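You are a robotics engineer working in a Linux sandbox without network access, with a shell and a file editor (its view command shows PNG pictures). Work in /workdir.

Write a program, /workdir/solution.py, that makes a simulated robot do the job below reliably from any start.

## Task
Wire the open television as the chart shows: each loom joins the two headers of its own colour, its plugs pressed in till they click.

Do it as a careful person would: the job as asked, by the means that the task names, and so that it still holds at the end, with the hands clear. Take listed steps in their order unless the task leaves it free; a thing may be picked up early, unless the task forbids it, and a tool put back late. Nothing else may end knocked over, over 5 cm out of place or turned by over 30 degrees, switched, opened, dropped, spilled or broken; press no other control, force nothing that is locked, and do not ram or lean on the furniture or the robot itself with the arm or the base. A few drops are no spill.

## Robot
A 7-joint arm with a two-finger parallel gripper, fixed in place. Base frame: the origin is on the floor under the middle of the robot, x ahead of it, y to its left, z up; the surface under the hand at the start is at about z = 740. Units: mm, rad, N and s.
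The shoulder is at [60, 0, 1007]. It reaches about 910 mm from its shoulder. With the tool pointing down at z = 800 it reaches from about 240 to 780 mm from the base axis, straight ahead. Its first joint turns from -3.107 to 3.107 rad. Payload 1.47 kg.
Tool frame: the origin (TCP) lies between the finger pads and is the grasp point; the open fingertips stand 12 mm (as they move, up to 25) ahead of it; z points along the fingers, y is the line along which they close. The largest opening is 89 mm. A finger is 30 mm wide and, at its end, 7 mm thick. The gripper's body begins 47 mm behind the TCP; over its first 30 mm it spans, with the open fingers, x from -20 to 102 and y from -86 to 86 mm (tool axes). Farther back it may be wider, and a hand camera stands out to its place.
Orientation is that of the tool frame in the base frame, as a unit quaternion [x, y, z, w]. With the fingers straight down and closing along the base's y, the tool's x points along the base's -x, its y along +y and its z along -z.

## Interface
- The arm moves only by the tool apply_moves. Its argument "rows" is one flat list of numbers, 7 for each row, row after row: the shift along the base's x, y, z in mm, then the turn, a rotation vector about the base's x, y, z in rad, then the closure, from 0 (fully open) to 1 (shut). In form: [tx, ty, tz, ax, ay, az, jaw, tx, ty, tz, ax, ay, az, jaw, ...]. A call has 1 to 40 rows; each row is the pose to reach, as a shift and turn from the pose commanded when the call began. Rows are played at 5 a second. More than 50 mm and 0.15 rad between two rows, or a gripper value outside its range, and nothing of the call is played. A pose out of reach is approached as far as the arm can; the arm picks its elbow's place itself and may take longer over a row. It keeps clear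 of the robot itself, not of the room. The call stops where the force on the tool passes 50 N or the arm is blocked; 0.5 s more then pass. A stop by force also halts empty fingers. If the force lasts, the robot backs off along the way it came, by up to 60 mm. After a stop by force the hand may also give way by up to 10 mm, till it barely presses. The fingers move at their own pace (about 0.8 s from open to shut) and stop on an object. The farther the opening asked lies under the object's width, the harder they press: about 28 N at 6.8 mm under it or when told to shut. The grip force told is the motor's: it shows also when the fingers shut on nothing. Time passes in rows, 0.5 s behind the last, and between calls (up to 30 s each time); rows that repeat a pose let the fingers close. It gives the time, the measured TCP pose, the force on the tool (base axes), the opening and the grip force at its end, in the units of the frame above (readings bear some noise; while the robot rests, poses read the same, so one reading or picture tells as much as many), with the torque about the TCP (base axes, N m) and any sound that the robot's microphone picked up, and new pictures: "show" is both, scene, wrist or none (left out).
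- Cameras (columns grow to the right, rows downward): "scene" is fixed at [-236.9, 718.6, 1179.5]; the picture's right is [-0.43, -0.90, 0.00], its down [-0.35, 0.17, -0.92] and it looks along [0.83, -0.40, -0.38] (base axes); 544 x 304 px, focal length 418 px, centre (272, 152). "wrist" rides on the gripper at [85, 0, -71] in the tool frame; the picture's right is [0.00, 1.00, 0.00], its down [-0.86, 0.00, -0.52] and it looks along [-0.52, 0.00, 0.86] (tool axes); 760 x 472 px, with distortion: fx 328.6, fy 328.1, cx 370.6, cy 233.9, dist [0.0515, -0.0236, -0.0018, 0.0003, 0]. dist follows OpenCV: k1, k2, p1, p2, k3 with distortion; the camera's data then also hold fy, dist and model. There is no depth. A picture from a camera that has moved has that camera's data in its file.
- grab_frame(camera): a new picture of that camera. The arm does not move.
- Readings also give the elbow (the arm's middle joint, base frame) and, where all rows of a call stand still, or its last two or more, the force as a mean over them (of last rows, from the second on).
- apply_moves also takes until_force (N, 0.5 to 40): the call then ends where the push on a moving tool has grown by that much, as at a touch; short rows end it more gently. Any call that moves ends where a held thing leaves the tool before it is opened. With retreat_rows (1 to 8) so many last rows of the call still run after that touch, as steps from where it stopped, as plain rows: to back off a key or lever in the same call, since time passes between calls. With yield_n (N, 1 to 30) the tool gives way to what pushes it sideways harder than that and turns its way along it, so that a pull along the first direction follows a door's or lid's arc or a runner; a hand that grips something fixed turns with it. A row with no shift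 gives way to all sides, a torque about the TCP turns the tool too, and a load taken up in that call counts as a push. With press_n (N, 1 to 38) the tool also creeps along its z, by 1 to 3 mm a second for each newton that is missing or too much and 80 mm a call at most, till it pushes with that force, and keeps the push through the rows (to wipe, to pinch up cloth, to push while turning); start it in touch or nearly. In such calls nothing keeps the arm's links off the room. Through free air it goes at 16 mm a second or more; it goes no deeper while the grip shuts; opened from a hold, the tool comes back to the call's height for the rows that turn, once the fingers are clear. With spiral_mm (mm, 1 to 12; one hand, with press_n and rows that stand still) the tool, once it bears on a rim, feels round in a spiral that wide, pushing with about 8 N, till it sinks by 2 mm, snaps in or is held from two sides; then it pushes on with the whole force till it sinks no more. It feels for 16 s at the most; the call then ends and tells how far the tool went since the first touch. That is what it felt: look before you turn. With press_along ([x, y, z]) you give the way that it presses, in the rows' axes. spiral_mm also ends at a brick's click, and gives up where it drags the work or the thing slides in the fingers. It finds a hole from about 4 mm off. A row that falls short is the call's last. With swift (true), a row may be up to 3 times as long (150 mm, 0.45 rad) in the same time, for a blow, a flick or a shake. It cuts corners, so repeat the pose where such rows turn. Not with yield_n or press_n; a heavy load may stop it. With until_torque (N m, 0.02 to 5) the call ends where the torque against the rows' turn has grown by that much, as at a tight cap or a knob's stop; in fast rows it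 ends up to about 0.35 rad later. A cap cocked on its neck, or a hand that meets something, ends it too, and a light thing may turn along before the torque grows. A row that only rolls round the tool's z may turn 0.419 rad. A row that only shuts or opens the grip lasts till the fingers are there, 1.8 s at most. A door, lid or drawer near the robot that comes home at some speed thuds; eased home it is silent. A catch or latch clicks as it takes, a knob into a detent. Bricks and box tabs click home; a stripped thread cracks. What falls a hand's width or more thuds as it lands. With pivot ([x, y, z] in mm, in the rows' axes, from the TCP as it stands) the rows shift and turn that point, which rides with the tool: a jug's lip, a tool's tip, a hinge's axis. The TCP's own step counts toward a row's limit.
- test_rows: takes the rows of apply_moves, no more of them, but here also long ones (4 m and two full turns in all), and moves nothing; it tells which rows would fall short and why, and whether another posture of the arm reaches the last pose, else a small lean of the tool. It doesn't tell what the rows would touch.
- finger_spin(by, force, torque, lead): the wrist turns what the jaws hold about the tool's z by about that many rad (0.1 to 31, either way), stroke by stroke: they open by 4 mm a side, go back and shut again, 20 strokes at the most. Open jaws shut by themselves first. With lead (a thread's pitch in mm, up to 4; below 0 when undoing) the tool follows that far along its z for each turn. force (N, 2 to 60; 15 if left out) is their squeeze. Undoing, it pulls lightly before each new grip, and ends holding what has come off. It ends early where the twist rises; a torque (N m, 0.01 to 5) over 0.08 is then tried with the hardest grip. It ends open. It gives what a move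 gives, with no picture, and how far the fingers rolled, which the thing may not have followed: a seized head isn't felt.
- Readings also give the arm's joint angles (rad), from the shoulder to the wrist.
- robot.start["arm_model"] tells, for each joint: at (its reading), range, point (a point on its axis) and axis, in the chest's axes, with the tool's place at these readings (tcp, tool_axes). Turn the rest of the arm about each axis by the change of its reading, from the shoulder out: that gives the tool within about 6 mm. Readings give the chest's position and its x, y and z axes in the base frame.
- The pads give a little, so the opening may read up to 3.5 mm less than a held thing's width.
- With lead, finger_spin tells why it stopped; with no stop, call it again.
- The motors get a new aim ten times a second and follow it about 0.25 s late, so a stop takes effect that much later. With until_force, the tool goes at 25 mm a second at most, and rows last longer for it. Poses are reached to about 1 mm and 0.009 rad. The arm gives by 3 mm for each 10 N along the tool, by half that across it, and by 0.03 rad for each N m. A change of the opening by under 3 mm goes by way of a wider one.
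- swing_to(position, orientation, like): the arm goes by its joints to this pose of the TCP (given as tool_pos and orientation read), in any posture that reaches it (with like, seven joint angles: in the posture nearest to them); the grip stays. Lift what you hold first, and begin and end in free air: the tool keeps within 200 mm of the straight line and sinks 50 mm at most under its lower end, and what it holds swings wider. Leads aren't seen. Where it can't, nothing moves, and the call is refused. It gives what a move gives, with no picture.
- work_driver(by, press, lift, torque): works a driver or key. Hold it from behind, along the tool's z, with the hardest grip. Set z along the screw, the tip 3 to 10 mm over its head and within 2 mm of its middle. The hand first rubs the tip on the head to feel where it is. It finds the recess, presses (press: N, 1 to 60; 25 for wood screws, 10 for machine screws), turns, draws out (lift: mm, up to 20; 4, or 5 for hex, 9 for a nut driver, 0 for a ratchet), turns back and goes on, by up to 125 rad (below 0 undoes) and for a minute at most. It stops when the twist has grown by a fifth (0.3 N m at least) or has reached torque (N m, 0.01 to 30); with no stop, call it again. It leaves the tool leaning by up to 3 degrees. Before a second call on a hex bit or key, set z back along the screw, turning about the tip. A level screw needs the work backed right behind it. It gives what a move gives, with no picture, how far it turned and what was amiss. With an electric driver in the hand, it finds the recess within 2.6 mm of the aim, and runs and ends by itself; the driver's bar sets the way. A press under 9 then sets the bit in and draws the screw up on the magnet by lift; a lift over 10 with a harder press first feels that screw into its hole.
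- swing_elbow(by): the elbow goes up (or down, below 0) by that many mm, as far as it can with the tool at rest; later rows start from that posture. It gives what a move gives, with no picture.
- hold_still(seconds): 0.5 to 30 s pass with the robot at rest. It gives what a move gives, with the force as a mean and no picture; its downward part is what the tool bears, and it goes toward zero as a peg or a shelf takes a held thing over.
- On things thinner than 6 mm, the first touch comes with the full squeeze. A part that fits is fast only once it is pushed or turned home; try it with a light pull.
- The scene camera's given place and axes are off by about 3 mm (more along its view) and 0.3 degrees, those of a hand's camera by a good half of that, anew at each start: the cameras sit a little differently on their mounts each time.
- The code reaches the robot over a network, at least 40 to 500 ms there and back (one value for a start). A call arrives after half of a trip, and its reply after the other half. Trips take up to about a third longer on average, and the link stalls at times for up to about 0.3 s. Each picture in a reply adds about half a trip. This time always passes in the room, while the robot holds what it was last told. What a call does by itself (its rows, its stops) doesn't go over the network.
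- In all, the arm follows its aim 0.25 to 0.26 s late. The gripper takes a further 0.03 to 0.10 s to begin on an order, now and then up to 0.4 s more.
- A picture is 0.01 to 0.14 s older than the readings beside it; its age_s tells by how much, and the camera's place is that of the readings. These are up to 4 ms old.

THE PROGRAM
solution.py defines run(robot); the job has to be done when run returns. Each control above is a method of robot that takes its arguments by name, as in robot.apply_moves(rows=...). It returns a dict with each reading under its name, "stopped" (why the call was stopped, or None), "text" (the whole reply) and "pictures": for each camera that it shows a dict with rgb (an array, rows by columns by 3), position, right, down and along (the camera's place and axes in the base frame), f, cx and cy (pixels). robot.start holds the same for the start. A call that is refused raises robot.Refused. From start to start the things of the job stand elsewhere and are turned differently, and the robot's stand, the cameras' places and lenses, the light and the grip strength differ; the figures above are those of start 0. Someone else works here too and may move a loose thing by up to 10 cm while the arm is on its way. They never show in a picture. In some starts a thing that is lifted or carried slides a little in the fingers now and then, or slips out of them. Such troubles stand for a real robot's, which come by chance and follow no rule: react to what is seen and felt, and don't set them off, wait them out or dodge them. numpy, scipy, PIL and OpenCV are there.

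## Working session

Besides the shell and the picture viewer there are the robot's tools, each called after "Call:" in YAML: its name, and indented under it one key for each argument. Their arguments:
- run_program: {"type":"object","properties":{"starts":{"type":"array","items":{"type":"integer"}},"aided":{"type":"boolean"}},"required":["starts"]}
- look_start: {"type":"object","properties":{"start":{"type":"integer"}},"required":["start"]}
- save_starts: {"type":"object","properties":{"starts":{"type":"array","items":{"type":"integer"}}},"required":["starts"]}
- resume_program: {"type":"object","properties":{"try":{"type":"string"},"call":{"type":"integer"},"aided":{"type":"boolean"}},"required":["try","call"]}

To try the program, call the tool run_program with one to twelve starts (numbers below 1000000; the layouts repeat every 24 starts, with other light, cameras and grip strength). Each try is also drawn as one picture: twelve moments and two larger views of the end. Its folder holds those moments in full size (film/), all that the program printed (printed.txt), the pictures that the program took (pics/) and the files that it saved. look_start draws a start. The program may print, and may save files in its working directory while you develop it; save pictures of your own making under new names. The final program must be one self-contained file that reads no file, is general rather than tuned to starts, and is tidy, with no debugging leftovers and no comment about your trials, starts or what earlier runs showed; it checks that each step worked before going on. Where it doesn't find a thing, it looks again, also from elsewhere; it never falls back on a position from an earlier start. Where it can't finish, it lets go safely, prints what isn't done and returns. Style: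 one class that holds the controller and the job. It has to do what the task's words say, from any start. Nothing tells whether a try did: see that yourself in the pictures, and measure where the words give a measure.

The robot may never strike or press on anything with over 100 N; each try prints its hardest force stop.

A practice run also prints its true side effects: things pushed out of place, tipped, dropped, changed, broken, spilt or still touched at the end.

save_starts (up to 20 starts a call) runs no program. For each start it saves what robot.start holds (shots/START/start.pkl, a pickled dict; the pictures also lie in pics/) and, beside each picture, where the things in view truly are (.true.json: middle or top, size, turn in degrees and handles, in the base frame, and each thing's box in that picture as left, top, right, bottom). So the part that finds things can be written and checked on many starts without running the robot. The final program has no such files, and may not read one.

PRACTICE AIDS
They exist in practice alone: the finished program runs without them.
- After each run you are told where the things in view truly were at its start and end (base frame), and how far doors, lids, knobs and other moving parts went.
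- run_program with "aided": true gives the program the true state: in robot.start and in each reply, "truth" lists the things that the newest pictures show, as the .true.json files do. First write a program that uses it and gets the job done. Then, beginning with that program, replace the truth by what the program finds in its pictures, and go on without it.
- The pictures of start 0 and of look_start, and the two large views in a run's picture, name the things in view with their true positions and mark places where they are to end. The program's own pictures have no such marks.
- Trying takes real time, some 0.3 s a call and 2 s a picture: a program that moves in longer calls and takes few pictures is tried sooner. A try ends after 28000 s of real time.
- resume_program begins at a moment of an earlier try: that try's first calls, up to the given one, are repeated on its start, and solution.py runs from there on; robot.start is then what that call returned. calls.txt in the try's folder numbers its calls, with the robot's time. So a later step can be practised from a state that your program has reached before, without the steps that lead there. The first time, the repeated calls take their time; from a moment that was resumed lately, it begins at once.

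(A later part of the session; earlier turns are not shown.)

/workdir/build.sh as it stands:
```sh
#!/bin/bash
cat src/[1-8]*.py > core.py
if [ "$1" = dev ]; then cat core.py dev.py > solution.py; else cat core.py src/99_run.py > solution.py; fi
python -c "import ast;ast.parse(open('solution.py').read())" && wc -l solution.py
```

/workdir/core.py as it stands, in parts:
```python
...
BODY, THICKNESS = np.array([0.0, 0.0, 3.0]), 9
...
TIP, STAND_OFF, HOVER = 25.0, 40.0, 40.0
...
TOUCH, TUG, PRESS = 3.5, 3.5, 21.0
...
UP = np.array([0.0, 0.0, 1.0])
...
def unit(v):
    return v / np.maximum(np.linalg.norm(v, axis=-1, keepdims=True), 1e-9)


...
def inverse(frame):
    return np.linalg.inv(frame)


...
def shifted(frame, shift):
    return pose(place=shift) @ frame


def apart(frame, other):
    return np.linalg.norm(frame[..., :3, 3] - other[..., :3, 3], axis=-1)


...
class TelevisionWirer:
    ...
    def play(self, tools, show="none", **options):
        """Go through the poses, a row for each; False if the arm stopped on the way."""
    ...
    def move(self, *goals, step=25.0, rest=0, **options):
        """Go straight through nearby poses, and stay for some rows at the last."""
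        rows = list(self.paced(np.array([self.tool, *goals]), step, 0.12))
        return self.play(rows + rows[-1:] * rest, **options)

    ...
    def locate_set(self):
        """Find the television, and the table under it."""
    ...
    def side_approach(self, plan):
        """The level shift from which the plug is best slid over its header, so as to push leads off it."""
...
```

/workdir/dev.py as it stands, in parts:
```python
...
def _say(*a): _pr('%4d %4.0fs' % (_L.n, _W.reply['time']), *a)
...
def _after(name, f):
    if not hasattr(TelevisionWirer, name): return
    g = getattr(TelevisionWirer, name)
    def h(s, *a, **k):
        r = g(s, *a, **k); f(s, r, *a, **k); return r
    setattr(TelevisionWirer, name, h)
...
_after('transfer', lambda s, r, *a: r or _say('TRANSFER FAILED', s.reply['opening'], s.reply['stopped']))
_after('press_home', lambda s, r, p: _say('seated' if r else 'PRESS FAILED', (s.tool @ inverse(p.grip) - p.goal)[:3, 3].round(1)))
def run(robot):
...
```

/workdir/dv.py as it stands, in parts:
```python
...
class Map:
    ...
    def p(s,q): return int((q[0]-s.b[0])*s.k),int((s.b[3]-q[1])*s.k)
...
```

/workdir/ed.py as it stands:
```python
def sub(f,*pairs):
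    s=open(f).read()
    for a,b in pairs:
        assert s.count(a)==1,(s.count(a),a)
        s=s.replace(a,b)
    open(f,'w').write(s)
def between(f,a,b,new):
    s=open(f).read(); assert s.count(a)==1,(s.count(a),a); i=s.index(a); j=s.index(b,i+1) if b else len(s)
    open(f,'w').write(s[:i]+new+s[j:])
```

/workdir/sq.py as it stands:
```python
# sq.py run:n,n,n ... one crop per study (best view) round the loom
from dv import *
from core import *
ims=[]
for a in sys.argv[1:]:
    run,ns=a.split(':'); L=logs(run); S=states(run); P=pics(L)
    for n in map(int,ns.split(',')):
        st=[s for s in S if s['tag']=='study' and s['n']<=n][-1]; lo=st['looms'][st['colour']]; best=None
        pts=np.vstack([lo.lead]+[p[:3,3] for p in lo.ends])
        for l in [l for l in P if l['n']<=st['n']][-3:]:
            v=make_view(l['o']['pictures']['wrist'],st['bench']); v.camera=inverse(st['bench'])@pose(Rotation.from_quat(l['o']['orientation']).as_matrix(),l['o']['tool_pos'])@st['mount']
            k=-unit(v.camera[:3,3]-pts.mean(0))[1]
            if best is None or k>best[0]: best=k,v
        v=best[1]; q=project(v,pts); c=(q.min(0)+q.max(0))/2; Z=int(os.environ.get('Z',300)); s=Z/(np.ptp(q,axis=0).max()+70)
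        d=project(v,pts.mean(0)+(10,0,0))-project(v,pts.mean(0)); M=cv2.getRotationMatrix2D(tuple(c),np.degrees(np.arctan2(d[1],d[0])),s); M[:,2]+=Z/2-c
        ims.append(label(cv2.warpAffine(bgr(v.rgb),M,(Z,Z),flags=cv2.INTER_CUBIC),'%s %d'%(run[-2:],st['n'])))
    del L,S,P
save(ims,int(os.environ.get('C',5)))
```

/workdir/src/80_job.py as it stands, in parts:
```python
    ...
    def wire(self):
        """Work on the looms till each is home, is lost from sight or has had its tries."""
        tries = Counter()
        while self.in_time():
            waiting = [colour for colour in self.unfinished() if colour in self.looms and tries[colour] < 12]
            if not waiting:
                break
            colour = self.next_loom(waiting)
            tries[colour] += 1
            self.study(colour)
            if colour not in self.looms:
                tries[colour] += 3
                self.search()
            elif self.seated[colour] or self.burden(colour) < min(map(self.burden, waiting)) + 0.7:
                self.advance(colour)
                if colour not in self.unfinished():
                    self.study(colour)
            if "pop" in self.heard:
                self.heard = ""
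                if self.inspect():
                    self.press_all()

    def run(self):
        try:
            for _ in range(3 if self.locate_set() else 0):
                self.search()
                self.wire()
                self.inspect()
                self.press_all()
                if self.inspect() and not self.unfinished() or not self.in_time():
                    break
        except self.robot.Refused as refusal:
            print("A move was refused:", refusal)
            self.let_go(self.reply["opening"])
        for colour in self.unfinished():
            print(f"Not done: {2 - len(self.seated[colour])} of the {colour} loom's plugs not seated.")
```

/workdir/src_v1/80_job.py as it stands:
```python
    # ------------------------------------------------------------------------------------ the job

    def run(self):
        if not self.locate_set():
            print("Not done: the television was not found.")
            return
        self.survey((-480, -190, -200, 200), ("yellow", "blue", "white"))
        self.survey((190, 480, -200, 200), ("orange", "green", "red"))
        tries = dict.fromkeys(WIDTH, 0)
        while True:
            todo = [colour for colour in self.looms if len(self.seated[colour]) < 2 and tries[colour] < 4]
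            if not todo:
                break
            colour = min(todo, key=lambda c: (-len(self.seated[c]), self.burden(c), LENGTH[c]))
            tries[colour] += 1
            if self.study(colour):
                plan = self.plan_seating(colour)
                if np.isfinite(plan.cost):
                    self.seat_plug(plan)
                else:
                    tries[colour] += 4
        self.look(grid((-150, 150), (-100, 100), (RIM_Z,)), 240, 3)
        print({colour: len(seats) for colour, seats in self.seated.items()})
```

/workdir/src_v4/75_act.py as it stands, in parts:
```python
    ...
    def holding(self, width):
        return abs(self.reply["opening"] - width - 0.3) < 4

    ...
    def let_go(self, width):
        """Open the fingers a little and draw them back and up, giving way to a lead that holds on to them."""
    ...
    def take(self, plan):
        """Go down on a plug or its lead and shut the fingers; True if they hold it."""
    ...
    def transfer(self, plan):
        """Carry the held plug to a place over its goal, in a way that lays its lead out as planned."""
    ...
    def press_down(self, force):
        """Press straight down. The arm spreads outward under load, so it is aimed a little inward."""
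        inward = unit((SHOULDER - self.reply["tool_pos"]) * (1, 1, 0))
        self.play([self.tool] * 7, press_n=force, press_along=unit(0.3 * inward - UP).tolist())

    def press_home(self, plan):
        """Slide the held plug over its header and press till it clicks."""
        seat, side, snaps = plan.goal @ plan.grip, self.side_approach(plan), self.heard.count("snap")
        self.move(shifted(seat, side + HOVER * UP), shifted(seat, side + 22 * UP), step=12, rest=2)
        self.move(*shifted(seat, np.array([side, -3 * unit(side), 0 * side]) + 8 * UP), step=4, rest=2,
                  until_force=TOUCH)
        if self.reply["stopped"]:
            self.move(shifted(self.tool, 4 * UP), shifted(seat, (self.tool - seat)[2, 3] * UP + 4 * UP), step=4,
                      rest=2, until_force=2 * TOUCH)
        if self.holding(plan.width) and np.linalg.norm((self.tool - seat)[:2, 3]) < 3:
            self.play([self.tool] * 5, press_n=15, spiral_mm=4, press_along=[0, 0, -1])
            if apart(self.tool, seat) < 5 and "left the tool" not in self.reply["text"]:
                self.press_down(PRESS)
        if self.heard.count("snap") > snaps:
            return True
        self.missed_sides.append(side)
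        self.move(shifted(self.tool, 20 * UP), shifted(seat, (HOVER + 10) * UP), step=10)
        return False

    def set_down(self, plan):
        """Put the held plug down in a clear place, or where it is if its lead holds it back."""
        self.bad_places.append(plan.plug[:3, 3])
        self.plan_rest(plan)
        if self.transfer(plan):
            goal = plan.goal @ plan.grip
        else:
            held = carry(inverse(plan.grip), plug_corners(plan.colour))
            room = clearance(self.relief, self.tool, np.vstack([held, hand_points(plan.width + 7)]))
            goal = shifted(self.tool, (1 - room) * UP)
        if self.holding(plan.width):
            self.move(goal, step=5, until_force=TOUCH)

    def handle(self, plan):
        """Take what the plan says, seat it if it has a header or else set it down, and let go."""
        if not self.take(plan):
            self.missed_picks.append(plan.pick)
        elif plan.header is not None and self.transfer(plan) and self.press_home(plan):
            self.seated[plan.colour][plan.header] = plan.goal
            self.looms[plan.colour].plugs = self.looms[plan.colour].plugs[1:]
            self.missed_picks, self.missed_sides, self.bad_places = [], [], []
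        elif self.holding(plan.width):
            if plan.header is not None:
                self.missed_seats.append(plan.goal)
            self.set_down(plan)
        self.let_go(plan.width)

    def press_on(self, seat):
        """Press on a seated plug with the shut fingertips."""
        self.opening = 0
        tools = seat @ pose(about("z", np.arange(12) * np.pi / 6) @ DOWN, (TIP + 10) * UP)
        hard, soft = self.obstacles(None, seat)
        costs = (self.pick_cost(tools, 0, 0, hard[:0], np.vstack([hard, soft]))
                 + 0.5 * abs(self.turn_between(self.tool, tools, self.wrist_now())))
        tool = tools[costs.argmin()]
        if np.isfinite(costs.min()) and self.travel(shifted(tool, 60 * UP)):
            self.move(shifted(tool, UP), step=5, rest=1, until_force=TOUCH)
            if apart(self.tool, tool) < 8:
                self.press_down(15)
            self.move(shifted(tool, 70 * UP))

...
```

```bash
cd /workdir && cat calls.py; for a in "52 123 128" "55 34 39" "48 88 93" "67 108 113" "67 147 152" "52 209 214" "55 263 268" "54 199 204" "67 174 179" "48 65 70"; do set -- $a; echo "-- $a"; ./py calls.py 020_start$1 $2 $3 | cut -c1-260; done
```

```text
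from dv import *
from core import *
run=sys.argv[1]; L=logs(run); B=pickle.load(open(f'runs/{run}/cal.pkl','rb'))[0]
for l in L[int(sys.argv[2]):int(sys.argv[3])+1]:
    o=l['o']; T=inverse(B)@pose(Rotation.from_quat(o['orientation']).as_matrix(),o['tool_pos']); ln,h=lean_and_heading(T)
    print(l['n'],'%.0fs'%o['time'],'>'.join([w for w in l['who'] if w not in('run','h','f','put','play','<genexpr>')][-2:]),'tip',carry(T,(0,0,TIP)).round(1),'lean',np.degrees(ln[:2]).round(),'h%.0f'%np.degrees(h),'F',(B[:3,:3].T@o['wrist_force']).round(1),'op',o['opening'],'q7 %.1f'%o['joint angles'][6],o.get('heard') or '',(o['stopped'] or '')[:30],o.get('the tool went since the first touch',''))
-- 52 123 128
123 507s carry_through>move tip [-243.7   94.5  177. ] lean [18. -8.] h-113 F [-0.6  0.3  0.2] op 8.7 q7 -2.1   
124 524s carry_through>move tip [ 81.6  51.8 246.9] lean [ 0. -0.] h-0 F [0.3 0.4 0.1] op 9.2 q7 1.3   
125 525s carry_through>move tip [ 81.   51.3 247.4] lean [-0.  0.] h0 F [ 0.4 -0.4  0.1] op 9.2 q7 1.3   
126 530s carry_through>move tip [-30.5  92.2  77.1] lean [ 0. -0.] h0 F [-0.7  0.3  0.2] op 9.2 q7 1.5   
127 532s press_home>move tip [-31.4  92.1  59.2] lean [0. 0.] h-0 F [-0.1 -0.5 -0.2] op 9.2 q7 1.4   
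128 534s press_home>move tip [-31.   91.7  44.8] lean [ 0. -0.] h-0 F [-0.2 -0.5  0.6] op 9.2 q7 1.4   
-- 55 34 39
34 150s carry_through>move tip [-382.3 -136.6  144.9] lean [15. -4.] h43 F [-0.4  0.4 -0.3] op 9.3 q7 1.6   
35 173s carry_through>move tip [ 68.2  -0.  219.6] lean [-0. 22.] h180 F [-0.3 -0.9 -0.3] op 9.3 q7 -1.8   
36 177s carry_through>move tip [149.7 -12.1  73.4] lean [ 0. 23.] h-180 F [ 0.4 -0.2 -0.4] op 9.3 q7 -2.0   
37 178s press_home>move tip [150.  -12.5  55.5] lean [-0. 22.] h180 F [-0.   0.1 -0.2] op 9.3 q7 -2.0   
38 180s press_home>move tip [150.1 -12.5  41.4] lean [ 0. 23.] h180 F [-0.1  0.9 -0.2] op 9.3 q7 -2.0   
39 189s handle>press_home tip [153.1 -12.4  32.6] lean [ 1. 26.] h178 F [ 0.2 -0.2  1. ] op 8.9 q7 -2.0  stopped in row 5: it sank and  [1.8, -3.2, -5.2]
-- 48 88 93
88 344s carry_through>move tip [ 213.3 -129.5  141.1] lean [ 36. -26.] h49 F [-0.   0.3 -0.3] op 9.1 q7 0.5   
89 365s carry_through>move tip [-186.1   45.9  211.2] lean [ -0. -45.] h0 F [ 0.1 -0.4  0.8] op 9.0 q7 2.0   
90 369s carry_through>move tip [-136.6   91.5   90.1] lean [ -0. -45.] h0 F [-0.2  0.1  0.4] op 9.0 q7 2.0   
91 370s press_home>move tip [-126.5   96.1   71.7] lean [  0. -45.] h0 F [-0.1  0.3 -0.8] op 9.0 q7 2.0   
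92 372s press_home>move tip [-130.4   96.8   58. ] lean [  0. -45.] h-0 F [-1.3 -0.5  2.6] op 9.0 q7 2.0  stopped in row 7: the force on 
93 374s press_home>move tip [-135.3   93.4   60.5] lean [  0. -45.] h1 F [ 0.1  0.6 -0.5] op 9.0 q7 2.1   
-- 67 108 113
108 421s carry_through>move tip [-14.9  91.9  77.3] lean [ 0. 45.] h0 F [ 0.5 -1.6  0.7] op 9.4 q7 0.9   
109 423s press_home>move tip [-14.1  91.3  71.1] lean [ 0. 45.] h0 F [-0.1 -0.3 -0.3] op 9.4 q7 0.9   
110 425s press_home>move tip [-14.1  92.4  57.3] lean [ 0. 45.] h-0 F [ 0.4 -0.6  0.2] op 9.4 q7 0.9   
111 434s handle>press_home tip [-12.3  90.7  51.6] lean [-1. 46.] h2 F [0.5 2.2 0.3] op 9.4 q7 0.9  stopped in row 5: it sank and  [0.3, -2.6, -3.7]
112 436s press_home>press_down tip [-12.4  91.6  50.4] lean [ 0. 46.] h3 F [-0.5  3.4 22. ] op 9.4 q7 0.9   
113 437s press_home>move tip [-15.5  85.2  84.8] lean [-1. 45.] h-1 F [ 0.7 -0.7  0.1] op 9.4 q7 1.0   
-- 67 147 152
147 561s carry_through>move tip [-249.3   -5.4  105.8] lean [-30.  14.] h-111 F [-0.4 -0.6 -0.7] op 9.2 q7 -2.8   
148 576s carry_through>move tip [ 45.8 -22.7 194.4] lean [ -3. -39.] h25 F [0.1 0.7 0.9] op 9.2 q7 1.4   
149 578s carry_through>move tip [ 78.3 -23.6 194.6] lean [  0. -45.] h0 F [-0.4 -0.2 -1. ] op 9.2 q7 2.0   
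150 581s carry_through>move tip [ 42.  -10.8  88.9] lean [  0. -45.] h-0 F [-0.4  0.3 -1.2] op 9.2 q7 2.1   
151 582s press_home>move tip [ 42.7 -11.   72. ] lean [  0. -45.] h-0 F [-0.2 -0.4 -0.6] op 9.2 q7 2.1   
152 584s press_home>move tip [ 42.5 -10.6  57.8] lean [ -0. -45.] h0 F [ 0.   0.  -0.4] op 9.2 q7 2.1  stopped in row 6: the force on 
-- 52 209 214
209 864s carry_through>move tip [-52.6 -21.7  76.6] lean [ -0. -45.] h-0 F [ 0.4 -1.  -0.6] op 9.1 q7 1.9   
210 866s press_home>move tip [-51.4 -22.   69.9] lean [  0. -45.] h-0 F [ 0.9 -0.4  0.2] op 9.1 q7 1.9   
211 868s press_home>move tip [-53.1 -21.6  55.5] lean [  0. -45.] h-0 F [-0.1 -0.7 -1. ] op 8.9 q7 1.9   
212 878s handle>press_home tip [-55.5 -23.5  48.3] lean [ -0. -46.] h-2 F [1.1 1.3 0.3] op 9.1 q7 2.0  stopped in row 5: it sank and  [-3.0, 0.2, -2.2]
213 880s press_home>press_down tip [-55.1 -22.9  47.3] lean [  0. -47.] h-2 F [ 0.9  2.2 21.3] op 9.1 q7 2.0   
214 882s press_home>move tip [-52.3 -27.9  84.7] lean [ -1. -45.] h-0 F [ 1.   0.6 -1. ] op 9.1 q7 1.9   
-- 55 263 268
263 1061s carry_through>move tip [-183.3 -220.   165.8] lean [ -5. -42.] h-8 F [-0.4  0.4 -0.8] op 9.0 q7 2.5   
264 1078s carry_through>move tip [ 24.   39.5 236.7] lean [ -0. -52.] h-0 F [-0.9  0.  -0.1] op 9.0 q7 1.9   
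265 1082s carry_through>move tip [-52.  -22.6  89.6] lean [ -0. -52.] h-0 F [-0.9 -0.4  0.1] op 9.0 q7 2.3   
266 1083s press_home>move tip [-51.  -23.8  72.5] lean [  0. -53.] h-0 F [-0.4 -0.4 -0.8] op 9.0 q7 2.3   
267 1085s press_home>move tip [-52.  -22.2  57.4] lean [ -0. -53.] h-0 F [-0.4 -0.6  0.9] op 9.0 q7 2.4   
268 1095s handle>press_home tip [-53.  -22.9  51.7] lean [ -0. -55.] h-2 F [-0.7  0.1  1. ] op 9.0 q7 2.4  stopped in row 5: it sank and  [-1.8, 0.4, -3.0]
-- 54 199 204
199 741s carry_through>move tip [-127.4   91.7   76.4] lean [ 0. 38.] h-0 F [-0.2  0.4 -1.2] op 9.4 q7 1.3   
200 742s press_home>move tip [-128.8   92.3   59.9] lean [-0. 37.] h-0 F [0.2 0.2 0.7] op 9.4 q7 1.3   
201 744s press_home>move tip [-128.2   93.9   46.5] lean [ 0. 38.] h-0 F [-0.1 -0.   0.6] op 9.4 q7 1.3   
202 750s handle>press_home tip [-125.3   93.1   38.2] lean [-1. 46.] h2 F [-0.7  0.1  0.2] op 8.6 q7 1.3  stopped in row 5: it sank and  [3.5, -4.2, -8.4]
203 752s press_home>move tip [-128.5   92.1   87.4] lean [ 0. 38.] h0 F [-1.  -0.8  0.9] op 8.6 q7 1.3   
204 759s carry_through>move tip [-172.1   -6.5   77.6] lean [-21.  10.] h65 F [-0.8 -0.   0.5] op 9.6 q7 0.6   
-- 67 174 179
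174 669s carry_through>move tip [ 420.5 -155.1  215.1] lean [26. 24.] h148 F [ 0.4  0.4 -1.4] op 9.5 q7 -2.1   
175 696s carry_through>move tip [-124.8   54.6  284. ] lean [-0. 45.] h-180 F [-0.4  0.   0.3] op 9.5 q7 -1.9   
176 701s carry_through>move tip [-80.2 -91.3  89.8] lean [-0. 45.] h-180 F [ 0.   0.  -0.7] op 8.8 q7 -2.4   
177 703s press_home>move tip [-68.6 -87.6  70.6] lean [-0. 45.] h-180 F [-0.  -0.3  0.1] op 8.8 q7 -2.4   
178 706s press_home>move tip [-80.6 -90.   57.9] lean [-0. 45.] h-180 F [ 0.4  0.5 -0.3] op 8.8 q7 -2.4   
179 709s handle>press_home tip [-71.6 -91.1  48.2] lean [-1. 46.] h-179 F [ 1.6 -0.9  1.5] op 0.2 q7 -2.4  stopped in row 5: the held thi [4.9, -6.5, -7.7]
-- 48 65 70
65 241s carry_through>move tip [ 137.3 -210.8  215.1] lean [  4. -45.] h7 F [-0.3 -0.7 -0.3] op 9.0 q7 1.8   
66 258s carry_through>move tip [-194.3 -136.7  286.7] lean [  0. -53.] h0 F [0.1 1.3 0.3] op 8.9 q7 2.2   
67 263s carry_through>move tip [-76.2 -90.7  89. ] lean [  0. -52.] h0 F [-1.1 -0.2  0.9] op 8.9 q7 2.3   
68 265s press_home>move tip [-76.3 -91.9  71.8] lean [ -0. -53.] h-0 F [ 0.1  0.1 -0.2] op 8.9 q7 2.3   
69 266s press_home>move tip [-75.2 -92.   56.8] lean [  0. -53.] h0 F [-0.4 -0.4  0.2] op 8.9 q7 2.4   
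70 273s handle>press_home tip [-81.4 -91.3  48.4] lean [ -0. -55.] h-1 F [-0.   0.3  0.2] op 9.2 q7 2.4  stopped in row 5: it sank and  [-4.2, 4.9, -5.8]
```

```bash
cd /workdir && cat > /tmp/e.py <<'E'
from ed import *
between('src/75_act.py','    def press_home','    def set_down','''    def insert(self, plan):
        """Slide the held plug over its header and press; True if it clicks or, held at a corner, sinks in."""
        seat, side, snaps = plan.goal @ plan.grip, self.side_approach(plan), self.heard.count("snap")
        self.move(shifted(seat, side + HOVER * UP), shifted(seat, side + 22 * UP), step=12, rest=2)
        self.move(*shifted(seat, np.array([side, -3 * unit(side), 0 * side]) + 8 * UP), step=4, rest=2,
                  until_force=TOUCH)
        if self.reply["stopped"]:
            self.move(shifted(self.tool, 4 * UP), shifted(seat, (self.tool - seat)[2, 3] * UP + 4 * UP), step=4,
                      rest=2, until_force=2 * TOUCH)
        if self.holding(plan.width) and np.linalg.norm((self.tool - seat)[:2, 3]) < 3:
            self.play([self.tool] * 5, press_n=15, spiral_mm=4, press_along=[0, 0, -1])
            if apart(self.tool, seat) < 5 and "left the tool" not in self.reply["text"]:
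                if plan.width == THICKNESS:
                    return True
                self.press_down(PRESS)
        if self.heard.count("snap") > snaps:
            return True
        self.missed_sides.append(side)
        self.move(shifted(self.tool, 20 * UP), shifted(seat, (HOVER + 10) * UP), step=10)
        return False

''')
between('src/75_act.py','    def handle','    def press_on','''    def handle(self, plan):
        """Take what the plan says, seat it if it has a header or else set it down, and let go."""
        snaps, held = self.heard.count("snap"), self.take(plan)
        inserted = held and plan.header is not None and self.transfer(plan) and self.insert(plan)
        if not held:
            self.missed_picks.append(plan.pick)
        elif not inserted and self.holding(plan.width):
            if plan.header is not None:
                self.missed_seats.append(plan.goal)
            self.set_down(plan)
        self.let_go(plan.width)
        if inserted and plan.width == THICKNESS:
            self.press_on(plan.goal)
        if inserted and self.heard.count("snap") > snaps:
            self.seated[plan.colour][plan.header] = plan.goal
            self.looms[plan.colour].plugs = self.looms[plan.colour].plugs[1:]
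            self.missed_picks, self.missed_sides, self.bad_places = [], [], []

''')
sub('dev.py',("_after('press_home', lambda s, r, p: _say('seated' if r else 'PRESS FAILED', (s.tool @ inverse(p.grip) - p.goal)[:3, 3].round(1)))",
"_after('insert', lambda s, r, p: _say('in' if r else 'PRESS FAILED', (s.tool @ inverse(p.grip) - p.goal)[:3, 3].round(1), s.reply.get('heard') or ''))\n_after('handle', lambda s, r, p: p.header in s.seated[p.colour] and _say('seated'))"))
E
./py /tmp/e.py; ./build.sh dev; awk '$1>=170 && $1<=370' runs/019_start50/say.txt | grep -v '!call' | cut -c1-150 | head -50; Z=250 ./py sq.py 019_start50:193,212,240,266,319 018_start44:358,400,450,500,550
```

```text
1720 solution.py
 181  751s seated [-0.2 -0.1  0.3]
 193  796s study+ green UNSURE 1.31 
 193  796s SHIFT green (155 -13 31 y-158 t0) risk 4.0 at 39 lean 13
 198  817s REST (180 -17 31 y-163 t0)
 212  870s study+ green UNSURE 1.06 
 221  920s study+ green UNSURE 1.39 
 221  920s SHIFT green (175 -21 23 y-117 t0) risk 4.1 at 41 lean 13
 226  943s REST (177 41 31 y-92 t0)
 240 1001s study+ green UNSURE 1.34 
 240 1001s SHIFT green (183 24 39 y-142 t0) risk 2.8 at 18 lean 19
 245 1024s TAKE FAILED 0.1
 254 1059s study+ green sure 1.02 (173 23 30 y-134 t57)
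 254 1059s SHIFT green (173 23 30 y-134 t57) risk 4.1 at 32 lean 17
 259 1082s TAKE FAILED 0.1
 266 1104s study green sure 1.27 (174 22 28 y-129 t61)
 266 1104s SHIFT green (174 22 28 y-129 t61) risk 8.2 at 82 lean 8
 271 1122s REST (134 82 31 y-119 t54)
 285 1175s study+ green sure 1.14 (174 12 27 y-141 t78)
 285 1175s SHIFT green (174 12 27 y-141 t78) risk 7.7 at 54 lean 15
 290 1201s REST (160 68 32 y-118 t42)
 300 1232s study green sure 1.38 (172 6 27 y-109 t91)
 300 1232s SHIFT green (172 6 27 y-109 t91) risk 7.6 at 28 lean 5
 305 1248s REST (165 52 36 y-134 t44)
 314 1277s tv (1 2 0 y-0 t0)
 319 1300s study+ green UNSURE 1.26 
 319 1300s SHIFT green (143 -27 34 y-16 t0) risk 6.6 at 63 lean 24
 324 1322s REST (186 -60 31 y-25 t1)
 333 1350s study green sure 1.17 (170 9 29 y-115 t89)
 333 1350s SHIFT green (170 9 29 y-115 t89) risk 8.3 at 37 lean 16
 338 1364s REST (170 61 38 y-116 t27)
 353 1423s study+ green UNSURE 1.39 
 353 1423s SHIFT green (150 31 41 y-57 t0) risk 6.1 at 23 lean 8
 358 1445s REST (129 69 31 y-81 t0)
 369 1481s study orange sure 1.47 (308 -3 18 y-13 t1) (159 30 36 y-118 t35)
 369 1481s plan (308 -3 18 y-13 t1) -> (0 -92 37 y180 t0) cost 5.3 risk 0.0 pitch -0 shift 0 depth 3.0 open 7 lean 1 q7 2.7>-0.3 land (150 -169 10 y50
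```

View /workdir/v/a.png

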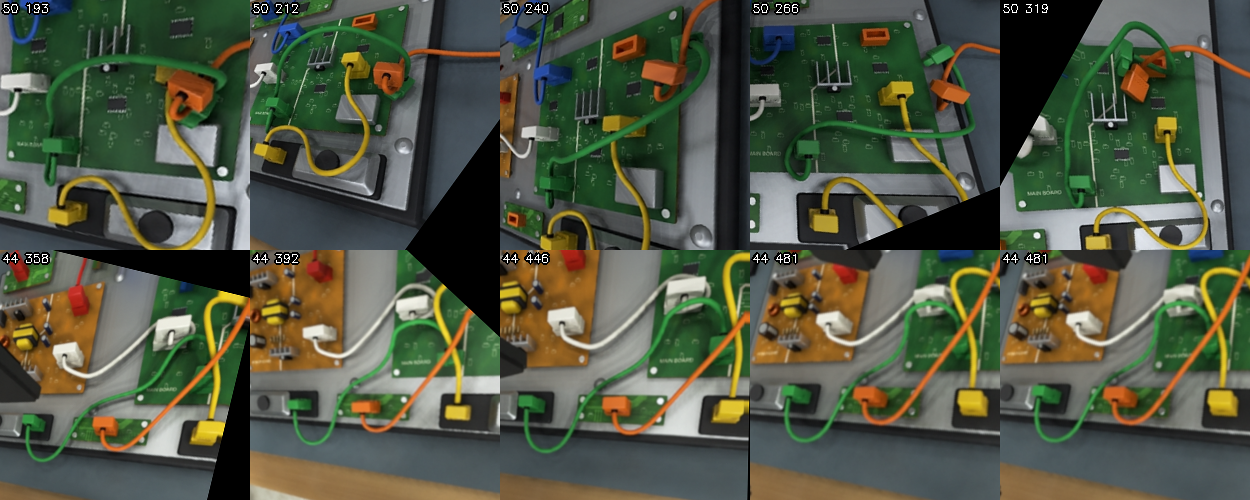

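```bash
cd /workdir; cat > /tmp/e.py <<'E'
from ed import *
sub('src/80_job.py',("tries[colour] < 12","tries[colour] < 10"),("range(3 if self.locate_set()","range(4 if self.locate_set()"))
E
./py /tmp/e.py; ./build.sh dev
```

```text
1720 solution.py
```

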